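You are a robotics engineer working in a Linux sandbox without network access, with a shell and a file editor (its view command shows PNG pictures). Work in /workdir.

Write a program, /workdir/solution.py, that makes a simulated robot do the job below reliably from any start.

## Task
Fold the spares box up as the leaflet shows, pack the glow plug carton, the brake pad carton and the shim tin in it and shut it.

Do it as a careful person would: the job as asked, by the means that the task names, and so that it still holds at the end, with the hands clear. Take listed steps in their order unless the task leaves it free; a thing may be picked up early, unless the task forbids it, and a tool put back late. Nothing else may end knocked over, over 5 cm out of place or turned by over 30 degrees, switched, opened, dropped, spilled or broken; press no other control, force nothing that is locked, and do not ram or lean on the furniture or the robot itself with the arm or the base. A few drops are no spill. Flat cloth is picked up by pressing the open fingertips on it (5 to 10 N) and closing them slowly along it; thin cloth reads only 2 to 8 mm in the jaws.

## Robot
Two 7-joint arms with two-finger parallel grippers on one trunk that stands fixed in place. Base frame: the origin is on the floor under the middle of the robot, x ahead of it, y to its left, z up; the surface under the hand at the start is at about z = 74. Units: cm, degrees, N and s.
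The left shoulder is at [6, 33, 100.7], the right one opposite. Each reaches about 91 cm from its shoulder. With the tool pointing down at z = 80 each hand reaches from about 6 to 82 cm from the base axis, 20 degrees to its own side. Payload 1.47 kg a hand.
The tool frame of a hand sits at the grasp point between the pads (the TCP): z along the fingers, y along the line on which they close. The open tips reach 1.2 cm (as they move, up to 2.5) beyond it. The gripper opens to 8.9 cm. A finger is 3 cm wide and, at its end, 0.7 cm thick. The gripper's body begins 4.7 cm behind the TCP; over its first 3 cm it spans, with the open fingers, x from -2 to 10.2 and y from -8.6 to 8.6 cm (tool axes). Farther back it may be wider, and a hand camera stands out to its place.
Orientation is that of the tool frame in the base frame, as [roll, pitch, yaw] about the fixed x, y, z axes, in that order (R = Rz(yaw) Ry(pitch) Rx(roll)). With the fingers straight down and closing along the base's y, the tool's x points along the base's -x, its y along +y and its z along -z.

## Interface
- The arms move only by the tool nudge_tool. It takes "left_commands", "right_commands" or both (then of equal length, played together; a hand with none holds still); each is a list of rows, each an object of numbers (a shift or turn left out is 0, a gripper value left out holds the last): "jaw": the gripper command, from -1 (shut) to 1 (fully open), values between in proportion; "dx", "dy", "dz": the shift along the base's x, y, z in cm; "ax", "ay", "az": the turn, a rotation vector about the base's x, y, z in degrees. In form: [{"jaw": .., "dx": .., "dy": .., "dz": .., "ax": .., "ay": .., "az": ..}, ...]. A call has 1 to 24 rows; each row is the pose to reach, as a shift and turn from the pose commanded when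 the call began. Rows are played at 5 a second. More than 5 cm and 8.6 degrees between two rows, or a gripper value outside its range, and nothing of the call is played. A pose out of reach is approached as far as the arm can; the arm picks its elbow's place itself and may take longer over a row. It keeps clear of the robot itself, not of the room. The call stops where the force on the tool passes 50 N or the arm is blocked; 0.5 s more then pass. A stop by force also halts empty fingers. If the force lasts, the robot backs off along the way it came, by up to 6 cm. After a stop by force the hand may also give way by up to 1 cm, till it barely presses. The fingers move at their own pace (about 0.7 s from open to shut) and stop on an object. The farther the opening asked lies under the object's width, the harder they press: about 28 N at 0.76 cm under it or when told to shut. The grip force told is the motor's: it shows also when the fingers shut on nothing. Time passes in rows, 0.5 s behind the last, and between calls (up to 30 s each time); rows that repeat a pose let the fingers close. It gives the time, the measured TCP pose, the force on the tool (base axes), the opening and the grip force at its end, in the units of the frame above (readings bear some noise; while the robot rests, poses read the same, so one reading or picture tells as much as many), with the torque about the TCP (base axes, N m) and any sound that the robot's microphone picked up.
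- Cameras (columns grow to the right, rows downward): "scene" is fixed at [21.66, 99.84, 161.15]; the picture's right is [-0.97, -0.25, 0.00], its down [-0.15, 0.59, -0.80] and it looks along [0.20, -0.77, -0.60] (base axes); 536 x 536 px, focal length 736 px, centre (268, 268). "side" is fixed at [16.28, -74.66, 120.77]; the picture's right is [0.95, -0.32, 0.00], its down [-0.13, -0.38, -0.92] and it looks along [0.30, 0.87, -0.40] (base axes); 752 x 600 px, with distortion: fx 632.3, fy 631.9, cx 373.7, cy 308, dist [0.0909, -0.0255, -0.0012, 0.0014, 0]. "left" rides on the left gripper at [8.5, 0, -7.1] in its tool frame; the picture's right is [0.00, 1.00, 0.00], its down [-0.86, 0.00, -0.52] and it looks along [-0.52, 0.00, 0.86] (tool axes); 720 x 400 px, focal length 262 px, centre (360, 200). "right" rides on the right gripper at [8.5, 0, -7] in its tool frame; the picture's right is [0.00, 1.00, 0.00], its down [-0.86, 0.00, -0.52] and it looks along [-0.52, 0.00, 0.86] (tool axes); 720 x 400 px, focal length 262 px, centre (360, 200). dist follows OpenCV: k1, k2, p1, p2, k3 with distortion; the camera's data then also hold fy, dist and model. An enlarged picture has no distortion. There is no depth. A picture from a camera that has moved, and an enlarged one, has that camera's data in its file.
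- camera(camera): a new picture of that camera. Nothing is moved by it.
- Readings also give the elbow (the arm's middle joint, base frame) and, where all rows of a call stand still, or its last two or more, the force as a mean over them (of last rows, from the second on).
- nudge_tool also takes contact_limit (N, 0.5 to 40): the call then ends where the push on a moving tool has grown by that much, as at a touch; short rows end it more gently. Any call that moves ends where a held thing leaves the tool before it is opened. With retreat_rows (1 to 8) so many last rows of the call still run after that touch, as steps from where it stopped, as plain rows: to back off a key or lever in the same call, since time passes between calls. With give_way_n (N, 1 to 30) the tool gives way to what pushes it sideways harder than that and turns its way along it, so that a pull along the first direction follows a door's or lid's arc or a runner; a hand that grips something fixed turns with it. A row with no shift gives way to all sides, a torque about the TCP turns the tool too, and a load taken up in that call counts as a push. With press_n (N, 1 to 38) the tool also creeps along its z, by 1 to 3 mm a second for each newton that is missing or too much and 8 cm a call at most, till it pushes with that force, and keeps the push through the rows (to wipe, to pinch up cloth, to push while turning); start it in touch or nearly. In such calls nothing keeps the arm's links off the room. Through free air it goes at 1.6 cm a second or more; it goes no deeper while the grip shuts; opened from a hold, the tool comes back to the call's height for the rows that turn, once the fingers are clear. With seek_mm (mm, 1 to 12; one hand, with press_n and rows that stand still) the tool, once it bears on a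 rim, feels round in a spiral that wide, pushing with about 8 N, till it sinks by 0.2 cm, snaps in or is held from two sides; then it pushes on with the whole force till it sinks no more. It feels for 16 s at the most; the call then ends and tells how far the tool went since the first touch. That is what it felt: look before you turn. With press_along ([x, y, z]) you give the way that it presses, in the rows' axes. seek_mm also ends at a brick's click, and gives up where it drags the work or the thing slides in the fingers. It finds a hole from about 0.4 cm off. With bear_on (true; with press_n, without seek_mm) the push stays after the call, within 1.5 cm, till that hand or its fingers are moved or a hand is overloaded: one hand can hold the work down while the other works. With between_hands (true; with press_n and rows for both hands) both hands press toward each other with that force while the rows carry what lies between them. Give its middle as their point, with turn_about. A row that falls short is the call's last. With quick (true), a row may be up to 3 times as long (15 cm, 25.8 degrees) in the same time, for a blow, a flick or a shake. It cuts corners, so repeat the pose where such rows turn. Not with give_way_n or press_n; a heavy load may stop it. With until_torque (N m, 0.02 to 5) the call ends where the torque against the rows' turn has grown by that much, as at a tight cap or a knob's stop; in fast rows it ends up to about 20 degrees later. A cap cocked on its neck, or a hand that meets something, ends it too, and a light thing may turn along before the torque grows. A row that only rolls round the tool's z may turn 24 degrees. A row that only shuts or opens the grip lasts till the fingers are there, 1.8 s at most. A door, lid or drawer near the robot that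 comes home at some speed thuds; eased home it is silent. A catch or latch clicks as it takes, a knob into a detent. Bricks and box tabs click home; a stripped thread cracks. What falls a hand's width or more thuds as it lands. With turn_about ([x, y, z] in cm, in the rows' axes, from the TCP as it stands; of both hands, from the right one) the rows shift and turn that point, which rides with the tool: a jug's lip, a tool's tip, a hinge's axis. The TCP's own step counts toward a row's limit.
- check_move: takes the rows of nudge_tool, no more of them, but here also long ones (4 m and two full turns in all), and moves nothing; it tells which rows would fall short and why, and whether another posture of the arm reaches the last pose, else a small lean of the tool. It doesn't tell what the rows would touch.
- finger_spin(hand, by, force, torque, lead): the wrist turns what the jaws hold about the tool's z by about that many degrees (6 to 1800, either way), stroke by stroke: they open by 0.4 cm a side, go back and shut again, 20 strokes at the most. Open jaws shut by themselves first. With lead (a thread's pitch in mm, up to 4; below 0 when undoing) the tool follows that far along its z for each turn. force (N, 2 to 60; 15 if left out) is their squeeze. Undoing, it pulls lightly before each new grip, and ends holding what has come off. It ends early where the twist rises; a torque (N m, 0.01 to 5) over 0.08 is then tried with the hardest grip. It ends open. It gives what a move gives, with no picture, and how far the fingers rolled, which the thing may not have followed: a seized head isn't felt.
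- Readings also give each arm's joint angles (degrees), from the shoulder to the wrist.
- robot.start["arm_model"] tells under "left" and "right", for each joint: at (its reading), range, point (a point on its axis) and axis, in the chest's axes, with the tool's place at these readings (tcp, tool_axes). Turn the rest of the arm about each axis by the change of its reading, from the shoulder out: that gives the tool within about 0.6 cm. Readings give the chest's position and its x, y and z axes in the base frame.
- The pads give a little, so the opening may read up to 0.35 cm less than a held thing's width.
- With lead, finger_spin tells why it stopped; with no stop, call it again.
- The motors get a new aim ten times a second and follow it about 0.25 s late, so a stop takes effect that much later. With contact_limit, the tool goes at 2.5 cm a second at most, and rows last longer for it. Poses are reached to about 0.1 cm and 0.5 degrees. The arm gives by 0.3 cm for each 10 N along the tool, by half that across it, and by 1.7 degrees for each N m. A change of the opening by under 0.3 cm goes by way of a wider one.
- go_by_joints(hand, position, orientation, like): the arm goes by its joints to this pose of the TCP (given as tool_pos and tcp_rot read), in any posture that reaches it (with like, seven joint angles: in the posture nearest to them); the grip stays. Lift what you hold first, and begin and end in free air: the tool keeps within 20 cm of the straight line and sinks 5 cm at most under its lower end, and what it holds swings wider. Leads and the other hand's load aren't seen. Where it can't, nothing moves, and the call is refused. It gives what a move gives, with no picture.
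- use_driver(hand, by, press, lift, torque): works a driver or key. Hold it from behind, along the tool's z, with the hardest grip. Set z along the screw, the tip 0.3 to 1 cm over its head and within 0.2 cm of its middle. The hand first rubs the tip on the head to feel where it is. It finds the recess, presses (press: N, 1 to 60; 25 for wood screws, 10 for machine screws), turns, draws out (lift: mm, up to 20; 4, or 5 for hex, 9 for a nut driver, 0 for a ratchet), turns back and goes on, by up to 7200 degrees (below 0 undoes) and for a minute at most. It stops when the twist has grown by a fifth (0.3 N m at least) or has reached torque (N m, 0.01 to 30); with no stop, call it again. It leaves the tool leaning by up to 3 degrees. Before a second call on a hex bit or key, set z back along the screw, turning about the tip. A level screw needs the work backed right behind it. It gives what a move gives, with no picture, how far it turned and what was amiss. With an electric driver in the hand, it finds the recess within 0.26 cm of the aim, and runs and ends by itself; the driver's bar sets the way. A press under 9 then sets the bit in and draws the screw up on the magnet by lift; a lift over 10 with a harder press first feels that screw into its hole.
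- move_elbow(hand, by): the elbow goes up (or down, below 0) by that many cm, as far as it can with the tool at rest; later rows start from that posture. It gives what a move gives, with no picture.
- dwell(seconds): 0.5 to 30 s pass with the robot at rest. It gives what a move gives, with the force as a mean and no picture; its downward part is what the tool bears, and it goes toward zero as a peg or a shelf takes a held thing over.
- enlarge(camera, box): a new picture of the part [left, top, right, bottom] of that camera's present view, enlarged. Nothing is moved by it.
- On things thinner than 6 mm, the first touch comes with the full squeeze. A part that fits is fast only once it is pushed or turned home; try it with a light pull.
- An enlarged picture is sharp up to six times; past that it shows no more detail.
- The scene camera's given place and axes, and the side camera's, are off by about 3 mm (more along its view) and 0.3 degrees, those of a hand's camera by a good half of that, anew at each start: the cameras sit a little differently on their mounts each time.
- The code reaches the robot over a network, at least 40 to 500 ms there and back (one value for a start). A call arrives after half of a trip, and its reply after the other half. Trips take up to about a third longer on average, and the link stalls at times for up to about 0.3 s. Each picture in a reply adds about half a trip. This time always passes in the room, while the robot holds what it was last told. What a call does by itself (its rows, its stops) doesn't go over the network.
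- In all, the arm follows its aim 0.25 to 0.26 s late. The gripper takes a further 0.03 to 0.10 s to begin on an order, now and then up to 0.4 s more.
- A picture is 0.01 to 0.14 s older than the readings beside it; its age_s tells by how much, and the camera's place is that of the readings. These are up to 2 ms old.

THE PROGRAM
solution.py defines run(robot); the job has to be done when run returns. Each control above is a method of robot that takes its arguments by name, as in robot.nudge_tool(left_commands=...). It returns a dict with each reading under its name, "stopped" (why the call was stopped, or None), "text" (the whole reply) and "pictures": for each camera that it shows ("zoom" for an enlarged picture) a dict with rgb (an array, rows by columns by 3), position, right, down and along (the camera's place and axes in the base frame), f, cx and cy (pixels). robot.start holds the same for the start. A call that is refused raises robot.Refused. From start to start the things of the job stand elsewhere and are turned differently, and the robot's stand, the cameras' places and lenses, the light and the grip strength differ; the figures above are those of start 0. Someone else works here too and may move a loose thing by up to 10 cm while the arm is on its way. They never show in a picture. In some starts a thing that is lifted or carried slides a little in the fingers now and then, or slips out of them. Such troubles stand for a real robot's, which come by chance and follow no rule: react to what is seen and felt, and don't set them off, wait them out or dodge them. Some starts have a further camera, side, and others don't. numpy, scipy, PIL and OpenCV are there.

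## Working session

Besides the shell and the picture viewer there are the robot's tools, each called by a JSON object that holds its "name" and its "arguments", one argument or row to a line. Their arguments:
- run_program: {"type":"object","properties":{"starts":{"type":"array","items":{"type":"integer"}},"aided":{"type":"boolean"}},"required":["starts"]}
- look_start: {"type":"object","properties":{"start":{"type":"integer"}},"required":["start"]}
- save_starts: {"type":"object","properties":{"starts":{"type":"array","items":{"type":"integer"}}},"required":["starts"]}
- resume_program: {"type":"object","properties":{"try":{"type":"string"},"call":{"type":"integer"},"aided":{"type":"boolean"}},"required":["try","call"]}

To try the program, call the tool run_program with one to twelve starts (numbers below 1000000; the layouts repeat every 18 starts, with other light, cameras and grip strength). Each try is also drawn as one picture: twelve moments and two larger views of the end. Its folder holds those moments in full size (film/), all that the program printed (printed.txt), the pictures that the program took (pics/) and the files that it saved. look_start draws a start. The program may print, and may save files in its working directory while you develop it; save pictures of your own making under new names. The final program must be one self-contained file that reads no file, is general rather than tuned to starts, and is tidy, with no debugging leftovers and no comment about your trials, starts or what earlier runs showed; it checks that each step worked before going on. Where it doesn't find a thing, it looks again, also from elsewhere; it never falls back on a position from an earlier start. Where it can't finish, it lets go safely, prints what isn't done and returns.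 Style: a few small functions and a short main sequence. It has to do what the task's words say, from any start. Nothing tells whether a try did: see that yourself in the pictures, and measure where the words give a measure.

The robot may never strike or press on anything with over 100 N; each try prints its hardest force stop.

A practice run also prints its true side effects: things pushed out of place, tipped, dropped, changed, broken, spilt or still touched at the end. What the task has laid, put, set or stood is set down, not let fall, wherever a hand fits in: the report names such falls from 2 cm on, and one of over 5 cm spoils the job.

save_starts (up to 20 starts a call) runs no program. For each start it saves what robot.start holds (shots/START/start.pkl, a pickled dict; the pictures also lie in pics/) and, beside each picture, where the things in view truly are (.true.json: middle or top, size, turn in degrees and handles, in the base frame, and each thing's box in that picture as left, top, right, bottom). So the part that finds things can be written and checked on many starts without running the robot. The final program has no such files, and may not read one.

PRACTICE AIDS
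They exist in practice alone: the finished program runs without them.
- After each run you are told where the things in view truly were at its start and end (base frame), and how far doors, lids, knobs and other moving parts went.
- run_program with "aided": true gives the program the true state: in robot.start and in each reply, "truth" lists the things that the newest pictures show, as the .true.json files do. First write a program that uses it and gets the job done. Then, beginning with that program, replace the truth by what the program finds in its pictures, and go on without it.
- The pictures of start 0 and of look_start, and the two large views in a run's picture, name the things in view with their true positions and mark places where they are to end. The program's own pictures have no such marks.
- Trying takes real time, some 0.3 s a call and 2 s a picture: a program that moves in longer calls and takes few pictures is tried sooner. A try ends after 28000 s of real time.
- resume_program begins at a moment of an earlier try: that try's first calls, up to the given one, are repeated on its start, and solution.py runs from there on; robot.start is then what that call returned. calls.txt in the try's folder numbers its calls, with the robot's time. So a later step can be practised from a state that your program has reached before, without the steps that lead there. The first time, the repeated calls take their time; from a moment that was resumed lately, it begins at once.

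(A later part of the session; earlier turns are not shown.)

```bash
cd /workdir && ls && wc -l src/*.py dev.py && cat build.sh && cat src/1_model.py
```

```text
__pycache__
brief.sh
build.sh
dev.py
exp.py
lg.sh
lib_018.py
lib_dev.py
mkexp.py
montage.py
ortho.py
pics
runs
shots
solution.py
src
start0
tmp
  124 src/1_model.py
  166 src/2_vision.py
  202 src/3_arms.py
  108 src/4_box.py
  283 src/5_tray.py
  203 src/6_lid.py
  216 src/7_pack.py
   43 src/8_main.py
  123 dev.py
 1468 total
#!/bin/bash
cd /workdir; cat src/*.py > solution.py
[ "$1" = dev ] && cat dev.py >> solution.py
[ -n "$2" ] && cat $2 >> solution.py
python3 -m py_compile solution.py
"""Fold the spares box, pack the two cartons and the tin in it and shut it.

Lengths are in cm, angles in degrees, forces in N. The box frame has its origin
under the middle of the base, u toward the lid, v to the left and w up.
"""
import contextlib
import copy
import itertools
import re

import cv2
import numpy as np
from scipy.optimize import least_squares
from scipy.spatial.distance import cdist
from scipy.spatial.transform import Rotation

HANDS = ("left", "right")
SIDE = {"left": 1, "right": -1}
OTHER = {"left": "right", "right": "left"}
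UP = np.array([0.0, 0.0, 1.0])
TABLE = 74.0


class Failed(Exception):
    """A step that could not be done."""


def sin(a):
    return np.sin(np.radians(a))


def cos(a):
    return np.cos(np.radians(a))


def unit(v):
    return v / np.maximum(np.linalg.norm(v, axis=-1, keepdims=True), 1e-9)


def spin(vector):
    """The matrix of a rotation vector."""
    return cv2.Rodrigues(np.radians(np.array(vector, float)))[0]


def nearest(angle, to, period=360):
    return to + (angle - to + period / 2) % period - period / 2


# ---------------------------------------------------------------- the box

def mirrored(half):
    return half + [(u, -v) for u, v in reversed(half)]


def blank_panels():
    """For each panel: its parent, the way out across its crease, and its outline in the flat blank."""
    panels = {
        "base": (None, (1, 0), mirrored([(-7.15, 7.65), (7.15, 7.65)])),
        "front": ("base", (-1, 0), mirrored([(-7.15, 7.8), (-11.45, 7.8)])),
        "top": ("front", (-1, 0), mirrored([(-11.45, 7.4), (-12.15, 7.4)])),
        "inner": ("top", (-1, 0), mirrored([(-12.15, 7.4), (-16.27, 7.1), (-16.27, 5.9), (-16.57, 5.9),
                                            (-16.57, 2.5), (-16.27, 2.5)])),
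        "back": ("base", (1, 0), mirrored([(7.15, 7.75), (11.45, 7.75)])),
        "lid": ("back", (1, 0), mirrored([(11.45, 7.2), (24.8, 7.2)])),
        "flap": ("lid", (1, 0), mirrored([(24.8, 6.8), (28.35, 5.6)])),
    }
    for h, s in SIDE.items():
        for name, parent, out, outline in (
                ("side", "base", (0, s), [(-6.8, 7.65), (6.8, 7.65), (6.8, 12.0), (-6.8, 12.0)]),
                ("front ear", h + " side", (-1, 0),
                 [(-6.8, 7.95), (-6.8, 11.8), (-10.45, 11.8), (-12.4, 10.8), (-12.4, 7.95)]),
                ("back ear", h + " side", (1, 0), [(6.8, 7.95), (6.8, 11.8), (9.9, 11.8), (11.9, 10.8), (11.9, 7.95)]),
                ("wing", "lid", (0, s),
                 [(12.05, 7.2), (12.75, 8.7), (14.3, 9.9), (16.2, 10.75), (22.85, 10.75), (24.25, 7.2)])):
            panels[f"{h} {name}"] = (parent, out, [(u, s * v) for u, v in outline])
    return {name: (parent, np.array([*out, 0.0]), np.array([(u, v, 0.15) for u, v in outline]))
            for name, (parent, out, outline) in panels.items()}


def outline_samples():
    """Points along all panel edges: the panel's number, the point, and the way out of the panel there."""
    rows = []
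    for k, (_, _, outline) in enumerate(PANELS.values()):
        ahead = np.roll(outline, -1, axis=0)
        winding = np.sign(np.cross(outline, ahead)[:, 2].sum())
        for a, b in zip(outline, ahead):
            n = int(np.linalg.norm(b - a) / 0.55)
            rows += [(k, a + (b - a) * (i + 0.5) / n, winding * np.cross(unit(b - a), UP)) for i in range(n)]
    return [np.array(column) for column in zip(*rows)]


PANELS = blank_panels()
EDGE_PANEL, EDGE_POINT, EDGE_OUT = outline_samples()
LID_PANELS = ("back", "lid", "flap", "left wing", "right wing")
PLACE = ("x", "y", "turn")


def panel_frames(state):
    """Rotation and shift that take each panel from the flat blank to the room."""
    frames = {}
    for name, (parent, out, outline) in PANELS.items():
        if parent is None:
            frames[name] = spin(UP * state["turn"]), np.array([state["x"], state["y"], state["z"]])
        else:
            (R, t), fold = frames[parent], spin(np.array([out[1], -out[0], 0]) * state[name])
            frames[name] = R @ fold, t + R @ (outline[0] - fold @ outline[0])
    return [np.array(column) for column in zip(*frames.values())]


def card_points(state):
    """Points in the room all over the box."""
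    R, t = (part[EDGE_PANEL[::3]] for part in panel_frames(state))
    middle = np.array([outline.mean(0) for _, _, outline in PANELS.values()])[EDGE_PANEL[::3]]
    return np.concatenate([np.einsum("nij,nj->ni", R, middle + k * (EDGE_POINT[::3] - middle)) + t for k in (1, 0.65, 0.3)])


def edge_points(frames, eye, which):
    """These edge samples in the room, on the face of the card that the eye sees, and their ways out."""
    R, t = (part[EDGE_PANEL[which]] for part in frames)
    point = np.einsum("nij,nj->ni", R, EDGE_POINT[which]) + t
    normal = R[:, :, 2]
    face = np.sign(((eye - point) * normal).sum(1, keepdims=True))
    return point + 0.15 * face * normal, np.einsum("nij,nj->ni", R, EDGE_OUT[which])
```

```bash
cd /workdir && cat src/2_vision.py
```

```text
# ---------------------------------------------------------------- seeing

class View:
    """One picture with its camera.

    `fix` (shift, turn) corrects how the camera sits on its mount, `grey` is the hue that it gives the card,
    and `spheres` cover what of the robot may hide the table.
    """

    def __init__(self, picture, fix, grey, spheres=()):
        self.rgb = cv2.GaussianBlur(picture["rgb"].astype(np.float32), (0, 0), 0.7)
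        self.eye = np.array(picture["position"], float)
        self.axes = np.array([picture[k] for k in ("right", "down", "along")], float)
        self.f, self.centre = picture["f"], np.array([picture["cx"], picture["cy"]]) - 0.5
        self.fix, self.grey = fix, grey
        self.hue = np.log((self.rgb[..., ::2] + 6) / (self.rgb[..., 1:2] + 6))
        self.tint = self.hue[..., 1] - self.hue[..., 0]
        self.lit = np.clip((self.rgb.max(2) / np.percentile(self.rgb.max(2), 85) - 0.33) / 0.05, -1, 1)
        fingers = (self.lit < 0) & (np.arange(len(self.lit))[:, None] > 0.55 * len(self.lit))
        hidden = cv2.dilate(cv2.morphologyEx(fingers.astype(np.uint8), cv2.MORPH_OPEN, np.ones((9, 9))), np.ones((9, 9)))
        for *middle, radius in spheres:
            shell = np.array(middle) + radius * unit(np.array(list(itertools.product((-1.0, -0.4, 0.4, 1.0), repeat=3))))
            shell = shell[(shell - self.eye) @ self.axes[2] > 1]
            if len(shell) > 2:
                cv2.fillConvexPoly(hidden, cv2.convexHull(self.project(shell).astype(np.int32)), 1)
        self.clear = 1 - hidden.astype(np.float32)
        self.tell_card()

    def tell_card(self):
        """Set `white` (zero on wood, the card's brightness on card) and `card` (-1 wood or dark, 1 card, 0 hidden)."""
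        level = float(self.grey[1] - self.grey[0])
        self.white = self.rgb[..., 2] - float(np.exp(level - 0.4)) * self.rgb[..., 0]
        self.card = np.clip((self.tint - level + 0.2) / 0.1, -1, self.lit) * self.clear

    def learn_grey(self, state):
        inside = (self.shape(panel_frames(state)) > 0) & (self.clear * self.lit > 0)
        if inside.sum() > 500:
            self.grey[:] = np.median(self.hue[inside & (self.tint >= np.percentile(self.tint[inside], 25))], axis=0)
        self.tell_card()

    def project(self, points):
        p = (points - self.eye) @ (spin(self.fix[3:]) @ self.axes).T + self.fix[:3]
        return self.centre + self.f * p[..., :2] / np.maximum(p[..., 2:], 0.5)

    def on_level(self, pixels, z):
        """Where the rays through these pixels meet the level z."""
        axes = spin(self.fix[3:]) @ self.axes
        eye = self.eye - self.fix[:3] @ axes
        ray = np.c_[(pixels - self.centre) / self.f, np.ones(len(pixels))] @ axes
        return eye + ray * (z - eye[2]) / np.minimum(ray[:, 2:], -1e-3)

    def fill(self, polygons):
        mask = np.zeros(self.tint.shape, np.uint8)
        for polygon in polygons:
            cv2.fillPoly(mask, [np.round(self.project(polygon) * 16).astype(np.int32)], 1, shift=4)
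        return mask

    def shape(self, frames):
        """The pixels that the box covers."""
        faces = [(outline + 0.15 * np.sign((self.eye - R @ outline[0] - t) @ R[:, 2]) * UP) @ R.T + t
                 for (_, _, outline), R, t in zip(PANELS.values(), *frames)]
        return cv2.morphologyEx(self.fill(faces), cv2.MORPH_CLOSE, np.ones((5, 5)))

    def rim(self, frames):
        """The edge samples on the box's outline in this picture: numbers, pixels and outward normals."""
        point, out = edge_points(frames, self.eye, slice(None))
        pixel = self.project(point)
        along = unit(self.project(point + 0.1 * np.cross(out, frames[0][EDGE_PANEL][:, :, 2])) - pixel)
        normal = along[:, ::-1] * [1, -1]
        normal *= np.sign(((self.project(point + 0.1 * out) - pixel) * normal).sum(1, keepdims=True))
        gap = np.maximum(0.45 * self.f / np.linalg.norm(point - self.eye, axis=1, keepdims=True), 4)
        shape = self.shape(frames).astype(np.float32)
        cover = pick(shape, pixel[:, None] + normal[:, None] * np.stack([gap * 0 - 3, gap * 0 + 2, gap], 1))
        which = np.flatnonzero((cover[:, 0] > 0.9) & (cover[:, 1:].max(1) < 0.1))
        return which, pixel[which], normal[which]


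def pick(image, pixels):
    """Image values at a two-dimensional array of pixel places; zero outside the image."""
    if pixels.size == 0:
        return np.zeros(pixels.shape[:2], np.float32)
    return cv2.remap(image, pixels.astype(np.float32), None, cv2.INTER_LINEAR)


def find_edges(view, frames, reach):
    """Match the box's outline to card edges up to `reach` cm off it. Also gives the samples that are in sight."""
    which, pixel, normal = view.rim(frames)
    span = int(max(3, reach * view.f / np.linalg.norm(frames[1][0] - view.eye)))
    line = pixel[:, None] + normal[:, None] * np.arange(-span - 3, span + 4)[None, :, None]
    white, card, clear = (pick(image, line) for image in (view.white, view.card, view.clear))
    step = white[:, 2:-4] - white[:, 4:-2]
    good = (card[:, :-6] > 0) & (white[:, 6:] < 0.45 * white[:, :-6]) & (np.minimum(clear[:, :-6], clear[:, 6:]) > 0.9)
    best = np.argmax(step * good * (1 - 0.5 * np.abs(np.linspace(-1, 1, 2 * span + 1))), axis=1)
    rows = np.arange(len(which))
    near = np.clip(best[:, None] + np.arange(-2, 3), 0, 2 * span)
    weight = np.maximum(step[rows[:, None], near], 1e-3) ** 2
    edge = pixel + normal * ((near * weight).sum(1) / weight.sum(1) - span)[:, None]
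    found = good[rows, best]
    return which[found], edge[found], normal[found], which[clear[:, span:span + 7].min(1) > 0.9]


def fit(views, state, free, reaches=(1.2, 0.6, 0.3), fixes=()):
    """Fit the values in `free` (name: how unsure it is), and the cameras' `fixes`, to the outlines in the views."""
    start = np.array([state[k] for k in free] + [0.0] * 6 * len(fixes))
    spread = np.array([*free.values()] + [0.2] * 6 * len(fixes))
    x = np.concatenate([start[:len(free)], *fixes])

    def frames_at(x):
        for fix, value in zip(fixes, x[len(free):].reshape(-1, 6)):
            fix[:] = value
        return panel_frames({**state, **dict(zip(free, x))})

    def residuals(x):
        frames = frames_at(x)
        misses = np.concatenate([((v.project(edge_points(frames, v.eye, which)[0]) - edge) * normal).sum(1)
                                 for v, (which, edge, normal, _) in zip(views, matches)])
        return np.r_[np.sign(misses) * np.sqrt(np.log1p((misses / soft) ** 2)) * soft, (x - start) / spread]

    for reach in reaches:
        frames, soft = frames_at(x), 4 * reach
        matches = [find_edges(view, frames, reach) for view in views]
        x = least_squares(residuals, x, x_scale=spread, max_nfev=12).x
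    frames_at(x)
    return {**state, **dict(zip(free, x))}


def agreement(views, state, panels=PANELS):
    """The share of these panels' outline that lies on card edges, of what is in sight."""
    frames, wanted = panel_frames(state), np.isin(list(PANELS), list(panels))[EDGE_PANEL]
    matches = [find_edges(view, frames, 0.25) for view in views]
    return sum(wanted[m[0]].sum() for m in matches) / max(sum(wanted[m[3]].sum() for m in matches), 12)


def search_place(views, state, shift, turn):
    """The best match of the box's outline within `shift` cm and `turn` degrees, on a coarse grid."""
    frames, middle = panel_frames(state), np.array([state["x"], state["y"], 0])
    steps = np.arange(-shift, shift + 0.1, 1.25)
    shifts = np.array([(dx, dy, 0) for dx in steps for dy in steps], np.float32)
    turns = np.arange(-turn, turn + 0.1, 3.0)
    score = np.zeros((len(turns), len(shifts)))
    for view in views:
        centred = copy.copy(view)
        centred.centre = 2 * view.centre - view.project(frames[1][0])
        point, out = edge_points(frames, view.eye, centred.rim(frames)[0][::3])
        for k, angle in enumerate(turns):
            inner, outer = (view.project((point + way * out - middle) @ spin(UP * angle).T + middle + shifts[:, None])
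                            for way in (-0.9, 0.9))
            contrast = np.clip(pick(view.tint, inner) - pick(view.tint, outer), -0.3, 0.3)
            score[k] += (contrast * pick(view.clear, inner) * pick(view.clear, outer)).sum(1)
    k, i = np.unravel_index(score.argmax(), score.shape)
    return {**state, "x": state["x"] + shifts[i, 0], "y": state["y"] + shifts[i, 1], "turn": state["turn"] + turns[k]}


def every(angles):
    """All combinations of these creases' angles."""
    return [dict(zip(angles, choice)) for choice in itertools.product(*angles.values())]


def search_folds(views, state, choices):
    """Of these choices of fold angles, the one that covers most card and least wood, as seen from well above."""
    def score(trial):
        frames = panel_frames(trial)
        return sum((view.card * view.shape(frames)).sum() for view in views if view.eye[2] > TABLE + 20)

    return max(({**state, **choice} for choice in choices), key=score)
```

```bash
cd /workdir && cat src/3_arms.py src/4_box.py
```

```text
# ---------------------------------------------------------------- the arms
# A pose is [x, y, z of the TCP, yaw, lean about x, lean about y, jaw opening].

DOWN = np.diag([-1.0, 1.0, -1.0])
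OPEN = 8.9


def tip_length(gap):
    """How far the fingertips reach beyond the TCP at this opening."""
    return np.interp(gap, [0, 2.2, 4.44, 6.7, 8.9], [2.44, 2.48, 2.36, 1.95, 1.24])


def orientation(pose):
    return spin([pose[4], pose[5], 0]) @ spin(UP * pose[3]) @ DOWN


def make_pose(tcp, R, yaw_near, gap):
    axis = np.cross(UP, -R[:, 2])
    lean = unit(axis) * np.degrees(np.arctan2(np.linalg.norm(axis), -R[2, 2]))
    turn = spin(-lean) @ R @ DOWN
    return np.array([*tcp, nearest(np.degrees(np.arctan2(turn[1, 0], turn[0, 0])), yaw_near), *lean[:2], gap])


def shifted(pose, by=(0, 0, 0), gap=None):
    return np.array([*(pose[:3] + by), *pose[3:6], pose[6] if gap is None else gap])


def stretch(h, pose):
    """How far the wrist is from the shoulder; the arm ends at about 72."""
    return np.linalg.norm(pose[:3] - 24.7 * orientation(pose)[:, 2] - [6, 33 * SIDE[h], 100.7])


def in_reach(h, pose):
    """The pose, drawn toward the shoulder as far as the arm needs."""
    return shifted(pose, unit(np.array([6 - pose[0], 33 * SIDE[h] - pose[1], 0])) * 1.1 * max(stretch(h, pose) - 68, 0))


def balls(pose):
    """Balls (x, y, z, radius) that fill the hand in this pose."""
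    half, tip = pose[6] / 2, tip_length(pose[6])
    paired = [(x, half + 0.6, tip - up, 0.7) for x in (-0.9, 0.9) for up in (0.7, 2.2, 3.7)]
    paired += [(0, 3.6 + 0.75 * half, -4, 1.7), (0, 2.7, -6.8, 2.6), (0, 2.2, -11, 3)]
    single = [(-4.2, 0, -10, 2.3), (8.6, 0, -8, 2.2), (5.5, 0, -11.5, 1), (0, 0, -18, 4.3), (0, 0, -25, 5)]
    hand = np.r_[paired, np.multiply(paired, (1, -1, 1, 1)), single]
    return np.c_[pose[:3] + hand[:, :3] @ orientation(pose).T, hand[:, 3]]


def room_between(a, b):
    """The least distance between two sets of balls."""
    return (cdist(a[:, :3], b[:, :3]) - a[:, 3:] - b[:, 3]).min()


class Arms:
    """Plays poses on the two arms and keeps what they last were told and what they read."""

    def __init__(self, robot):
        self.robot, self.reading, self.clicks = robot, robot.start, 0
        self.pose, self.unsure = {}, set()
        for h in HANDS:
            wrist = robot.start["arm_model"][h]
            middle = make_pose(*self.measured(h), 0, 0)[3] - wrist["at"][6] * np.sign(wrist["axis"][6][2])
            yaw = nearest(middle, 150 * SIDE[h]) + wrist["at"][6] * np.sign(wrist["axis"][6][2])
            self.pose[h] = make_pose(*self.measured(h), yaw, min(self.width(h), OPEN))

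    def call(self, name, **arguments):
        self.reading = getattr(self.robot, name)(**arguments)
        self.clicks += sum(line.count("click") for line in self.reading["text"].splitlines() if "heard" in line)

    def measured(self, h):
        turn = Rotation.from_euler("xyz", self.reading[h + "_tcp_rot"], degrees=True)
        return np.array(self.reading[h + "_tool_pos"], float), turn.as_matrix()

    def force(self, h):
        return np.array(self.reading.get(h + "_mean force", self.reading[h + "_wrist_force"]), float)

    def width(self, h):
        return max(self.reading[h + "_gripper_width"], 0)

    def tip_height(self, h):
        tcp, R = self.measured(h)
        return tcp[2] + R[2, 2] * tip_length(self.width(h)) - TABLE

    def sync(self, h):
        self.pose[h] = make_pose(*self.measured(h), self.pose[h][3], self.pose[h][6])

    def spheres(self, h):
        """Balls that cover this hand and its forearm with room to spare."""
        tcp, R = self.measured(h)
        forearm = np.linspace(tcp - 25 * R[:, 2], self.reading[h + "_elbow"], 6)
        return np.r_[balls(make_pose(tcp, R, 0, self.width(h))) + (0, 0, 0, 1), np.c_[forearm, np.full(6, 7.5)]]

    def rows(self, ways, step):
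        """Poses from the present ones through the ways, close enough together to be played."""
        rows = [np.array([self.pose[h] for h in ways])]
        for goal in np.array(list(ways.values())).swapaxes(0, 1):
            d = goal - rows[-1]
            need = np.maximum(np.linalg.norm(d[:, :3], axis=1) / step, (abs(d[:, 3]) + np.hypot(d[:, 4], d[:, 5])) / 8)
            rows += list(np.linspace(rows[-1], goal, max(1, int(np.ceil(need.max() - 1e-6))) + 1)[1:])
        return rows[1:]

    def commands(self, h, poses):
        start, rows = self.pose[h], []
        for before, pose in zip([start, *poses], poses):
            turn = Rotation.from_matrix(orientation(pose) @ orientation(start).T).as_rotvec(degrees=True)
            rows.append(dict(zip(("dx", "dy", "dz", "ax", "ay", "az"), map(float, [*(pose[:3] - start[:3]), *turn]))))
            if abs(pose[6] - before[6]) > 1e-6:
                rows[-1]["jaw"] = float(np.clip(2 * pose[6] / OPEN - 1, -1, 1))
        return rows

    def play(self, ways, step=4.0, carrying=False, **options):
        """Take each hand through its poses. True if a touch or the loss of a carried thing ended that early."""
        rows = self.rows(ways, step)
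        while rows:
            part = np.array(rows[:21])
            self.call("nudge_tool", **{h + "_commands": self.commands(h, part[:, k]) for k, h in enumerate(ways)}, **options)
            stopped = self.reading["stopped"] or ""
            row = re.search(r"row (\d+)", stopped)
            done = min(int(row.group(1)), len(part)) if row else len(part)
            short = "short by" in self.reading["text"]
            for h, pose in zip(ways, part[done - 1]):
                self.pose[h] = pose.copy()
                if stopped or short or "press_n" in options:
                    self.sync(h)
                    self.unsure.add(h)
            miss = max(np.linalg.norm(self.pose[h][:3] - pose[:3]) for h, pose in zip(ways, part[-1]))
            if "left the tool" in stopped and not carrying:
                rows = self.rows(dict(zip(ways, np.array(rows[done - 1:]).swapaxes(0, 1))), max(step, 1))
            elif stopped and ("contact_limit" in options or "left the tool" in stopped):
                return True
            elif stopped or short and miss > 1.5:
                raise Failed(stopped or "a place is out of reach")
            else:
                rows = self.rows(dict(zip(ways, np.array(rows[21:]).swapaxes(0, 1))), step * 1.1) if rows[21:] else []
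        for h in self.unsure & set(ways):
            if not options and np.linalg.norm(self.force(h)) < 2.5:
                self.sync(h)
                self.unsure.remove(h)
        return False

    def move(self, h, *poses, **options):
        return self.play({h: poses}, **options)

    def nudge(self, h, by, **options):
        return self.move(h, *[shifted(self.pose[h], by)] * 2, **options)

    def jaw(self, h, gap):
        self.move(h, shifted(self.pose[h], gap=gap))
        return self.width(h)

    def press(self, h, force, pose=None, rows=4, **options):
        self.move(h, *[self.pose[h] if pose is None else pose] * rows, press_n=force, press_along=[0, 0, -1], **options)

    def lift_off(self, h, by=3.5):
        """Go straight up out of a touch. Only in free air does the reading show what the arm is told."""
        self.unsure.add(h)
        self.move(h, shifted(self.pose[h], UP * by))

    def travel(self, goals, over=10):
        """Take hands to their goals `over` cm above the table, each as far round by its own side as keeps them apart."""
        def route(aside):
            def via(h, pose, by):
                return shifted(pose, (0, SIDE[h] * by, max(0, TABLE + over - pose[2])))

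            steps = sorted({0, aside})
            return {h: [*[via(h, self.pose[h], by) for by in steps], *[via(h, goal, by) for by in steps[::-1]], goal]
                    for h, goal in goals.items()}

        def room(aside):
            places = [{**self.pose, **dict(zip(goals, row))} for row in self.rows(route(aside), 2)]
            return min(1.5, *[room_between(*map(balls, poses.values())) for poses in places]) - 0.06 * aside

        self.play(route(max((0, 4, 8, 12, 16), key=room)))

    def rest(self):
        """Go by the joints to a place high over the table, in the posture that leaves the shoulder most play."""
        for h in sorted(HANDS, key=lambda h: SIDE[h] * self.pose[h][1]):
            with contextlib.suppress(Failed):
                if self.pose[h][2] < TABLE + 20:
                    self.lift_off(h, TABLE + 22 - self.pose[h][2])
            with contextlib.suppress(self.robot.Refused):
                self.call("go_by_joints", hand=h, position=[55, 25 * SIDE[h], TABLE + 28], orientation=[180, 0, -90 * SIDE[h]],
                          like=[-65, 35, 94, 102, -35, 82, -55])
                self.pose[h] = make_pose(*self.measured(h), 90 * SIDE[h], self.pose[h][6])

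    def let_go(self):
        """Set down what is carried, loosen both grips and draw the fingers back out of the work."""
        for h in sorted(HANDS, key=lambda h: self.force(h)[2]):
            with contextlib.suppress(Failed):
                self.sync(h)
                if self.pose[h][6] < 0.1 < 2.5 < self.width(h):
                    self.nudge(h, UP * (TABLE + 2.3 - self.pose[h][2]), contact_limit=4, step=0.5)
                if self.width(h) > self.pose[h][6] + 0.15:
                    self.jaw(h, min(self.width(h) + 1.2, OPEN))
                if self.force(h)[2] > 5:
                    self.lift_off(h, 2)
                self.unsure.add(h)
                self.nudge(h, -orientation(self.pose[h])[:, 2] * np.clip(TABLE + 20 - self.pose[h][2], 1, 8), step=1.5)

    def wait(self, seconds):
        self.call("dwell", seconds=seconds)


# ---------------------------------------------------------------- where the box is

class Box:
    """The box's place and fold angles as last seen, and hand poses given in its frame."""

    def __init__(self, arms):
        self.arms, self.views, self.spares = arms, [], {}
        self.holder, self.locked = None, False
        self.state = {**dict.fromkeys(PANELS, 0.0), "x": 45.0, "y": 5.0, "z": TABLE, "turn": 0.0}
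        self.fix = {camera: np.zeros(6) for camera in (*HANDS, "scene")}
        self.grey = {camera: np.zeros(2, np.float32) for camera in self.fix}

    def way(self, uvw):
        return spin(UP * self.state["turn"]) @ uvw

    def point(self, uvw):
        return self.way(uvw) + [self.state[k] for k in "xyz"]

    def local(self, point):
        return (point - self.point((0, 0, 0))) @ spin(UP * self.state["turn"])

    def at(self, tip, yaw, lean=(0, 0), gap=0.0, off=(0, 0, 0)):
        """The pose with the point `off` from the fingertips' middle at `tip`, the hand leaning toward (u, v)."""
        tilt = self.way((-lean[1], lean[0], 0))
        tcp = self.point(tip) + spin(tilt) @ (UP * tip_length(gap) - self.way(off))
        return np.array([*tcp, yaw + self.state["turn"], *tilt[:2], gap])

    def aimed(self, tip, rise, camera, gap, yaw_near):
        """The pose with the fingertips' middle at `tip`, the hand along `rise`, its camera toward `camera`."""
        z = -unit(self.way(rise))
        y = unit(np.cross(z, self.way(camera)))
        return make_pose(self.point(tip) - z * tip_length(gap), np.c_[np.cross(y, z), y, z], yaw_near + self.state["turn"], gap)

    def lookout(self, h, u, v, w, yaw=90):
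        """The pose in which the hand's camera looks straight down from (u, v to the hand's side, w)."""
        toward = np.array([-cos(yaw), -SIDE[h] * sin(yaw), 0])
        return in_reach(h, self.at((u, SIDE[h] * v, w) - 3 * toward - 11.5 * UP, SIDE[h] * yaw, -31 * toward[:2], OPEN))

    def view(self, camera, picture=None):
        picture = picture or self.arms.robot.camera(camera=camera)["pictures"][camera]
        spheres = [ball for h in HANDS if h != camera for ball in self.arms.spheres(h)]
        return View(picture, self.fix[camera], self.grey[camera], spheres)

    def look(self, cameras=HANDS, *folds):
        """Take pictures and follow the box in them. Each of `folds` is a list of fold angles to choose from.

        Gives how far the box has moved; if it is not near its last place, it is searched for.
        """
        self.views = views = [self.view(camera) for camera in cameras]
        free = {"x": 1.5, "y": 1.5, "turn": 4, **{name: 8 for choices in folds for name in choices[0]}}
        for reach in (0, 12.5, 25):
            state = search_place(views, self.state, reach, 36) if reach else self.state
            for choices in folds:
                state = search_folds(views, state, choices)
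            state = fit(views, state, free)
            if agreement(views, state) > 0.55:
                moved = np.hypot(state["x"] - self.state["x"], state["y"] - self.state["y"])
                moved += abs(state["turn"] - self.state["turn"]) / 5
                self.state = state
                return moved
        raise Failed("the box is not where it was")

    def front_hand(self):
        """The hand whose shoulder is farther from the box's front, which leaves it more room there."""
        return "right" if self.point((-20, 0, 0))[1] > 0 else "left"

    def survey(self, *folds):
        """Look down on the box with both hands, again from its new place if it has moved."""
        height, cameras = 38 if self.state["back"] > 15 else 32, HANDS
        for _ in range(4):
            self.arms.travel({h: self.lookout(h, 4, 7.5, height) for h in HANDS}, over=height - 14)
            try:
                if self.look(cameras, *folds) < 4:
                    return
            except Failed:
                height, cameras = 46, (*HANDS, "scene")
        raise Failed("the box was not found again")


def find_blank(arms, box):
    """Find the flat blank, and learn from it how the hand cameras sit on their mounts."""
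    views = [box.view(camera, arms.robot.start["pictures"].get(camera)) for camera in box.fix]
    arms.rest()
    for _ in range(3):
        rough = search_place(views, {**box.state, "x": 45.0, "y": 5.0, "turn": 0.0}, 30, 75)
        for view in views:
            view.learn_grey(rough)
        box.state = fit(views, rough, {"x": 3, "y": 3, "turn": 5}, (2, 1.2, 0.6))
        if agreement(views, box.state) < 0.6:
            box.state.update(x=45.0, y=0.0, turn=0.0)
        views = []
        for poses in ({h: box.lookout(h, 4, 7.5, 32) for h in HANDS},
                      {h: in_reach(h, box.at((8, SIDE[h] * 13, 15), SIDE[h] * 180, (-8, SIDE[h] * 10), OPEN)) for h in HANDS}):
            arms.travel(poses, over=18)
            views += [box.view(h) for h in HANDS]
        for view in views[::-1]:
            view.learn_grey(box.state)
        state = fit(views, box.state, {"x": 2, "y": 2, "turn": 4, "z": 0.05}, (1.5, 0.8, 0.4, 0.3), [box.fix[h] for h in HANDS])
        if min(agreement([view], state) for view in views) > 0.8:
            box.state, box.views = state, views
            track_spares(box)
            return
        for h in HANDS:
            box.fix[h][:] = 0
        views = views[2:] + [box.view("scene")]
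    raise Failed("the blank was not found")
```

```bash
cd /workdir && cat src/5_tray.py
```

```text
# ---------------------------------------------------------------- folding the tray

STANDS = 80
SIDE_FOLDS = {h: every({h + " side": range(0, 100, 10), h + " front ear": (0, 90), h + " back ear": (0, 90)}) for h in HANDS}
FRONT_FOLDS = [dict(zip(("front", "top", "inner", "left front ear", "right front ear"), angles)) for angles in
               ((0, 0, 0), (0, 2, 25), (25, 5, 25, 90, 90), (50, 5, 25, 90, 90), (52, 48, 28, 90, 90), (52, 40, 64, 90, 90),
                (70, 60, 70, 90, 90), (90, 90, 90, 90, 90))]
FINGER = np.array([(1.55, 0), (1.55, -0.65), (0.8, -1.3), (-0.8, -1.3), (-1.55, -0.65), (-1.55, 0)])


def clear_spot(box, h, shift=0):
    """The place along a side wall at which the finger has most room beside the blank, and that room."""
    rooms = {u: min(room_at(box.point((u, SIDE[h] * 13.5, 0)) + shift, box.spares), 2.2) for u in (2, 0.5, 3.5, -1, -2.5)}
    return max(rooms.items(), key=lambda item: item[1])


def roomier_shift(box):
    """How to shift the blank over free table, so that its front is off the shoulders and its sides are clear of the spares."""
    card = card_points(box.state)
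    beyond = np.array([box.point((30.5, v, 0)) for v in range(-10, 11, 4)])

    def in_the_way(shift):
        return max((pick(view.card, view.project(beyond + shift)[None]) > 0.5).sum() for view in box.views[:2])

    def cost(shift):
        near = min(np.hypot(*(box.point((-22, 0, 0)) + shift - (6, 33 * s, 0))[:2]) for s in SIDE.values())
        tight = sum(2.2 - clear_spot(box, h, shift)[1] for h in HANDS)
        pushed = room_at(np.concatenate([card + k * shift for k in (0.3, 0.6, 1)]), box.spares) < min(room_at(card, box.spares), 1)
        blocked = in_the_way(shift) > in_the_way(0) or abs(box.state["y"] + shift[1]) > max(abs(box.state["y"]), 12)
        return max(21 - near, 0) + 3 * tight + 9 * (pushed or blocked) + 0.4 * np.linalg.norm(shift) + 1.0 * shift.any()

    return min((np.array([dx, dy, 0.0]) for dx in np.arange(0, 10, 1.5) for dy in np.arange(-12, 13, 1.5)), key=cost)


def make_room(arms, box):
    """Slide the blank along with a fingertip, if it lies too near a shoulder or a spare."""
    shift, h = roomier_shift(box), OTHER[box.front_hand()]
    if not shift.any():
        return
    arms.travel({h: box.at((4.5, 0, 2.5), SIDE[h] * 90), OTHER[h]: park(box, OTHER[h])}, over=14)
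    arms.move(h, box.at((4.5, 0, 0), SIDE[h] * 90), contact_limit=4, step=0.4)
    arms.press(h, 8)
    arms.move(h, shifted(arms.pose[h], shift), step=0.8, press_n=8, press_along=[0, 0, -1])
    arms.lift_off(h)
    box.state.update(x=box.state["x"] + shift[0], y=box.state["y"] + shift[1])
    box.survey()
    track_spares(box)


def look_over_side(arms, box, h, *folds):
    arms.travel({h: box.lookout(h, 0, 6.5, 27)}, over=12)
    box.look(HANDS, *folds)


def release(arms, box):
    if box.holder:
        arms.lift_off(box.holder)
    box.holder = None


def hold_down(arms, box, h, u=None):
    """Pin the base to the table with this hand, at `u` or else across from the clear spot on the other side; gives that."""
    s, worker = SIDE[h], OTHER[h]
    release(arms, box)

    def holder(w):
        return box.at((spot - 1 if u is None else u, s * 2.6, w), s * 90, (0, s * 33))

    for _ in range(3):
        spot = clear_spot(box, worker)[0]
        arms.travel({h: holder(7), worker: box.lookout(worker, 0, 6.5, 27)}, over=11)
        moved = box.look()
        track_spares(box)
        if moved < 0.8:
            break
    spot = clear_spot(box, worker)[0]
    arms.move(h, holder(2.3))
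    arms.move(h, holder(0.3), contact_limit=4, step=0.4)
    arms.press(h, 19, bear_on=True)
    for _ in range(2):
        arms.press(h, 32, shifted(arms.pose[h], arms.force(h) * [0.04, 0.055, 0]), bear_on=True)
    if arms.force(h)[2] < 20 or box.look() > 1.2:
        raise Failed("the base is not held down")
    box.holder = h
    return spot


def lift_edge(arms, box, h, crease, out, length, yaw, angle, push, first):
    """Push on the cut edge of a flat panel and lift it by friction. True if the edge came along."""
    out, way = np.array(out, float), box.way(out)

    def beside(w):
        return box.at(crease + out * (length + 0.55) + UP * w, yaw, off=-0.65 * out)

    arms.travel({h: beside(2.5)})
    arms.move(h, beside(0.7))
    on_table = arms.move(h, beside(-0.4), contact_limit=4, step=0.2)
    arms.unsure.discard(h)
    arms.nudge(h, UP * (-0.12 if on_table else 0.08 - arms.tip_height(h)))
    arms.move(h, shifted(arms.pose[h], -way * (0.55 + first / 30)), step=0.15)
    for _ in range(4):
        missing = first - arms.force(h) @ way
        if missing > 1.5:
            arms.nudge(h, -way * min(0.6, missing / 16), step=0.15)
    lag = arms.measured(h)[0] - arms.pose[h][:3]
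    give = lag @ way
    start = shifted(arms.pose[h], way * give + UP * lag[2])

    def arc(a, load=1):
        sunk = load * give * np.interp(a, [0, 20], [1, push / first])
        return shifted(start, way * ((length - sunk) * cos(a) - length) + UP * (length - load * push * 0.028) * sin(a))

    arms.move(h, *[arc(a) for a in (0, 1, 2, 4, *np.linspace(6, angle, 15))])
    came = np.linalg.norm(arms.force(h)) > 0.35 * push
    free = shifted(arc(angle, 0), 0.3 * UP)
    arms.move(h, shifted(free, way * 0.6), shifted(free, way * (length * (1 - cos(angle)) + 1.2)), step=1)
    return came


def overfold_side(arms, box, h, u, angle):
    """Go under a side wall's raised edge and fold it far over, so that it springs back to upright."""
    s = SIDE[h]

    def at(x, w, lean=15):
        return box.at((u, s * (7.65 + x), w), s * 180, (0, s * lean), off=(0, -0.65 * s, 0))

    def arc(a):
        return at(3.5 * cos(a) + 0.15 * sin(a), 0.15 + 3.5 * sin(a) - 0.15 * cos(a), np.interp(a, [20, 60], [10, 15]))

    arms.move(h, at(5.2, 3.5, 10), at(5.2, 0.4, 10), at(4, 0.4, 10), *[arc(a) for a in np.linspace(20, angle, 12)], arc(angle))
    for _ in range(2):
        if np.linalg.norm(arms.force(h)) < 25:
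            arms.nudge(h, arc(angle)[:3] - arms.measured(h)[0])
    arms.wait(12)
    arms.move(h, *[at(3.5 * cos(a) + 0.4, 3.5 * sin(a) + 0.4) for a in np.arange(angle - 10, 80, -15)], at(2.2, 3.8), at(2.5, 7))


def raise_side(arms, box, h, u):
    s, side = SIDE[h], h + " side"
    for angle in (150, 153, 156, 158):
        if box.state[side] > 12 or lift_edge(arms, box, h, (u, s * 7.65, 0), (0, s, 0), 4.35, s * 180, 48, 17, 17):
            arms.travel({h: box.at((u, s * 13.5, 3.5), s * 180)}, over=0 if box.state[side] <= 12 else 10)
            overfold_side(arms, box, h, u, angle)
            box.state.update({h + " front ear": -10, h + " back ear": -10})
        look_over_side(arms, box, h, every({side: range(0, 100, 10)}))
        if box.state[side] > STANDS + 2:
            return
    raise Failed(f"the {side} does not stand")


def pinch_ear(arms, box, h, end, angle):
    """Sweep an ear round with one pad and pinch it against its side wall, so that it springs back to square."""
    s = SIDE[h]
    finger = FINGER * [1, s]

    def at(a, gap=None, w=1.4, clear=0):
        along, behind = np.array([end * cos(a), -s * sin(a)]), np.array([end * sin(a), s * cos(a)])
        weight = np.exp(-4 * finger @ behind)
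        touch = weight @ finger / weight.sum()
        pad = (6.8 * end, 7.65 * s) + along * (3.6 - touch @ along) + behind * (0.15 + clear - (finger @ behind).min())
        gap = 7.85 - s * pad[1] if gap is None else gap
        return box.at((pad[0], pad[1] + s * gap / 2, w), s * 180, gap=gap)

    arms.travel({h: at(-10, 0, 7, 1.2)}, over=9)
    sweep = [at(a, np.interp(a, [15, 75], [0, 5.5]), np.interp(a, [80, 115], [1, 1.4])) for a in np.linspace(-5, 115, 13)]
    arms.move(h, at(-10, 0, 1, 1.2), *sweep)
    arms.move(h, at(120, 4.6), at(125, 3.9), *[at(a) for a in np.linspace(130, angle, 4)])
    arms.wait(1)
    arms.move(h, at(130, 4), at(110, 5.5), at(95, 5.5), at(80, 5.5), at(75, 5.5, 7))


def fold_ears(arms, box, h):
    ears = {h + " back ear": 1, h + " front ear": -1}
    for angle in (163, 166, 168, None):
        out = [ear for ear in ears if box.state[ear] < 65]
        if not out:
            return
        if not angle or box.state[h + " side"] < STANDS:
            break
        for ear in out:
            pinch_ear(arms, box, h, ears[ear], angle)
        look_over_side(arms, box, h, *[every({ear: (-10, 10, 30, 50, 90)}) for ear in ears], every({h + " side": range(60, 100, 10)}))
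    raise Failed(f"the {h} ears do not stay in")


def stand_front(arms, box, h):
    """Go under the raised inner wall with the finger's narrow side and push the front wall upright."""
    def at(u, w, lean):
        return box.at((u, 0, w), SIDE[h] * 180, (-lean, 0), off=(1.55, 0, 0))

    arms.travel({h: at(-17.3, 4.5, 6)}, over=7)
    arms.move(h, at(-17.3, 0.45, 6))
    arms.move(h, at(-15, 0.45, 6), at(-13.3, 0.55, 8), at(-12.4, 0.6, 8), at(-11.6, 1.2, 10), at(-10.7, 1.9, 12),
              at(-9.3, 2.7, 12), at(-8, 3.2, 10), at(-6.9, 3.4, 8), step=0.4)
    arms.wait(5)
    arms.move(h, at(-9, 3.6, 10), at(-13, 5, 15))


def roll_front(arms, box, h):
    """Roll the inner wall over the ears and down into the tray."""
    def at(u, w):
        return box.at((u, 0, w), SIDE[h] * 90, (-15, 0), off=(0.65, 0, 0))

    arms.travel({h: at(-14, 5)}, over=0 if box.state["front"] < 25 else 12)
    arms.move(h, at(-10.5, 5.2), at(-7.5, 6.1), at(-6, 6.4), at(-4.6, 6.1), at(-3.3, 5), at(-3.1, 3.8), at(-3.3, 2.7), step=0.4)
    arms.wait(5)
    arms.move(h, at(-3.5, 5), at(-5, 7), at(-8, 8.5))


def pinch_front(arms, box, h):
    """Gather the front and inner walls between the jaws and close them. True if they have come together.

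    The inner pad goes past the inner wall's cut edge and pushes low down, where the tabs cannot wedge on the base.
    """
    def at(u, w, lean, gap):
        return box.at((u, SIDE[h] * 4, w), SIDE[h] * 90, (-lean, 0), gap, (-gap / 2, 0, 0))

    arms.travel({h: at(-11.5, 2.6, 22, 6)}, over=10)
    arms.move(h, at(-9.5, 2.9, 22, 6), at(-8.3, 3.5, 24, 6), at(-7.1, 3.9, 26, 6), at(-7.1, 3.9, 27, 4), at(-7.15, 3.4, 14, 3.6),
              at(-7.2, 2.5, 0, 3.4), step=0.4)
    arms.move(h, *[at(-7.2, 0.75, 0, gap) for gap in (3.4, 3.4, 3, 2.6, 2.2, 1.8, 1.4)], *[at(-7, 0.75, 0, 0.5)] * 4, step=0.4)
    return 0.8 < arms.width(h) < 1.2


def press_front(arms, box, h):
    """While the jaws hold the two walls lightly, press on their top with the other hand, which drives the tabs into their slots."""
    s, presser = SIDE[h], OTHER[h]

    def on_top(w):
        return box.at((-6.75, -s * 4.6, w), -s * 90, (0, -s * 42))

    arms.move(h, box.at((-6.8, s * 4, 1.3), s * 90, (0, s * 20), 1.05), step=0.5)
    release(arms, box)
    arms.travel({presser: on_top(8)}, over=9)
    arms.move(presser, on_top(5), contact_limit=4, step=0.3)
    arms.press(presser, 37, rows=16)
    arms.lift_off(presser)
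    arms.travel({presser: box.lookout(presser, 4, 14, 32)}, over=12)


def lock_front(arms, box, h):
    """Do what the front wall still needs, till it is seen to stand and its tabs have been heard to click home."""
    for _ in range(9):
        if not box.holder:
            hold_down(arms, box, OTHER[h], 3.4)
        if box.state["front"] < 25 and box.state["inner"] < 10:
            lift_edge(arms, box, h, (-11.8, 0, 0), (-1, 0, 0), 4.47, SIDE[h] * 90, 70, 19, 10)
        else:
            if box.state["front"] < 25:
                stand_front(arms, box, h)
            roll_front(arms, box, h)
            if pinch_front(arms, box, h):
                press_front(arms, box, h)
            arms.jaw(h, arms.width(h) + 2.2)
            arms.lift_off(h, 8)
        arms.travel({h: box.lookout(h, -8, 6.5, 27)}, over=12)
        box.look(HANDS, FRONT_FOLDS)
        if box.state["front"] > 82 and arms.clicks:
            box.state.update({name: 90 for name in PANELS if name not in LID_PANELS})
            box.locked = True
            return
    raise Failed("the front wall is not locked")


def fold_tray(arms, box):
    """Side walls up, ears in, front wall up, over and locked. One hand always pins the base."""
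    if box.locked:
        return
    make_room(arms, box)
    front = box.front_hand()
    for h in (front, OTHER[front]):
        if box.state[h + " side"] < STANDS:
            raise_side(arms, box, h, hold_down(arms, box, OTHER[h]))
    if min(box.state[f"{OTHER[front]} {end} ear"] for end in ("front", "back")) < 65:
        if box.holder != front:
            hold_down(arms, box, front, 1)
        fold_ears(arms, box, OTHER[front])
    hold_down(arms, box, OTHER[front], 3.4)
    fold_ears(arms, box, front)
    lock_front(arms, box, front)
    release(arms, box)
```

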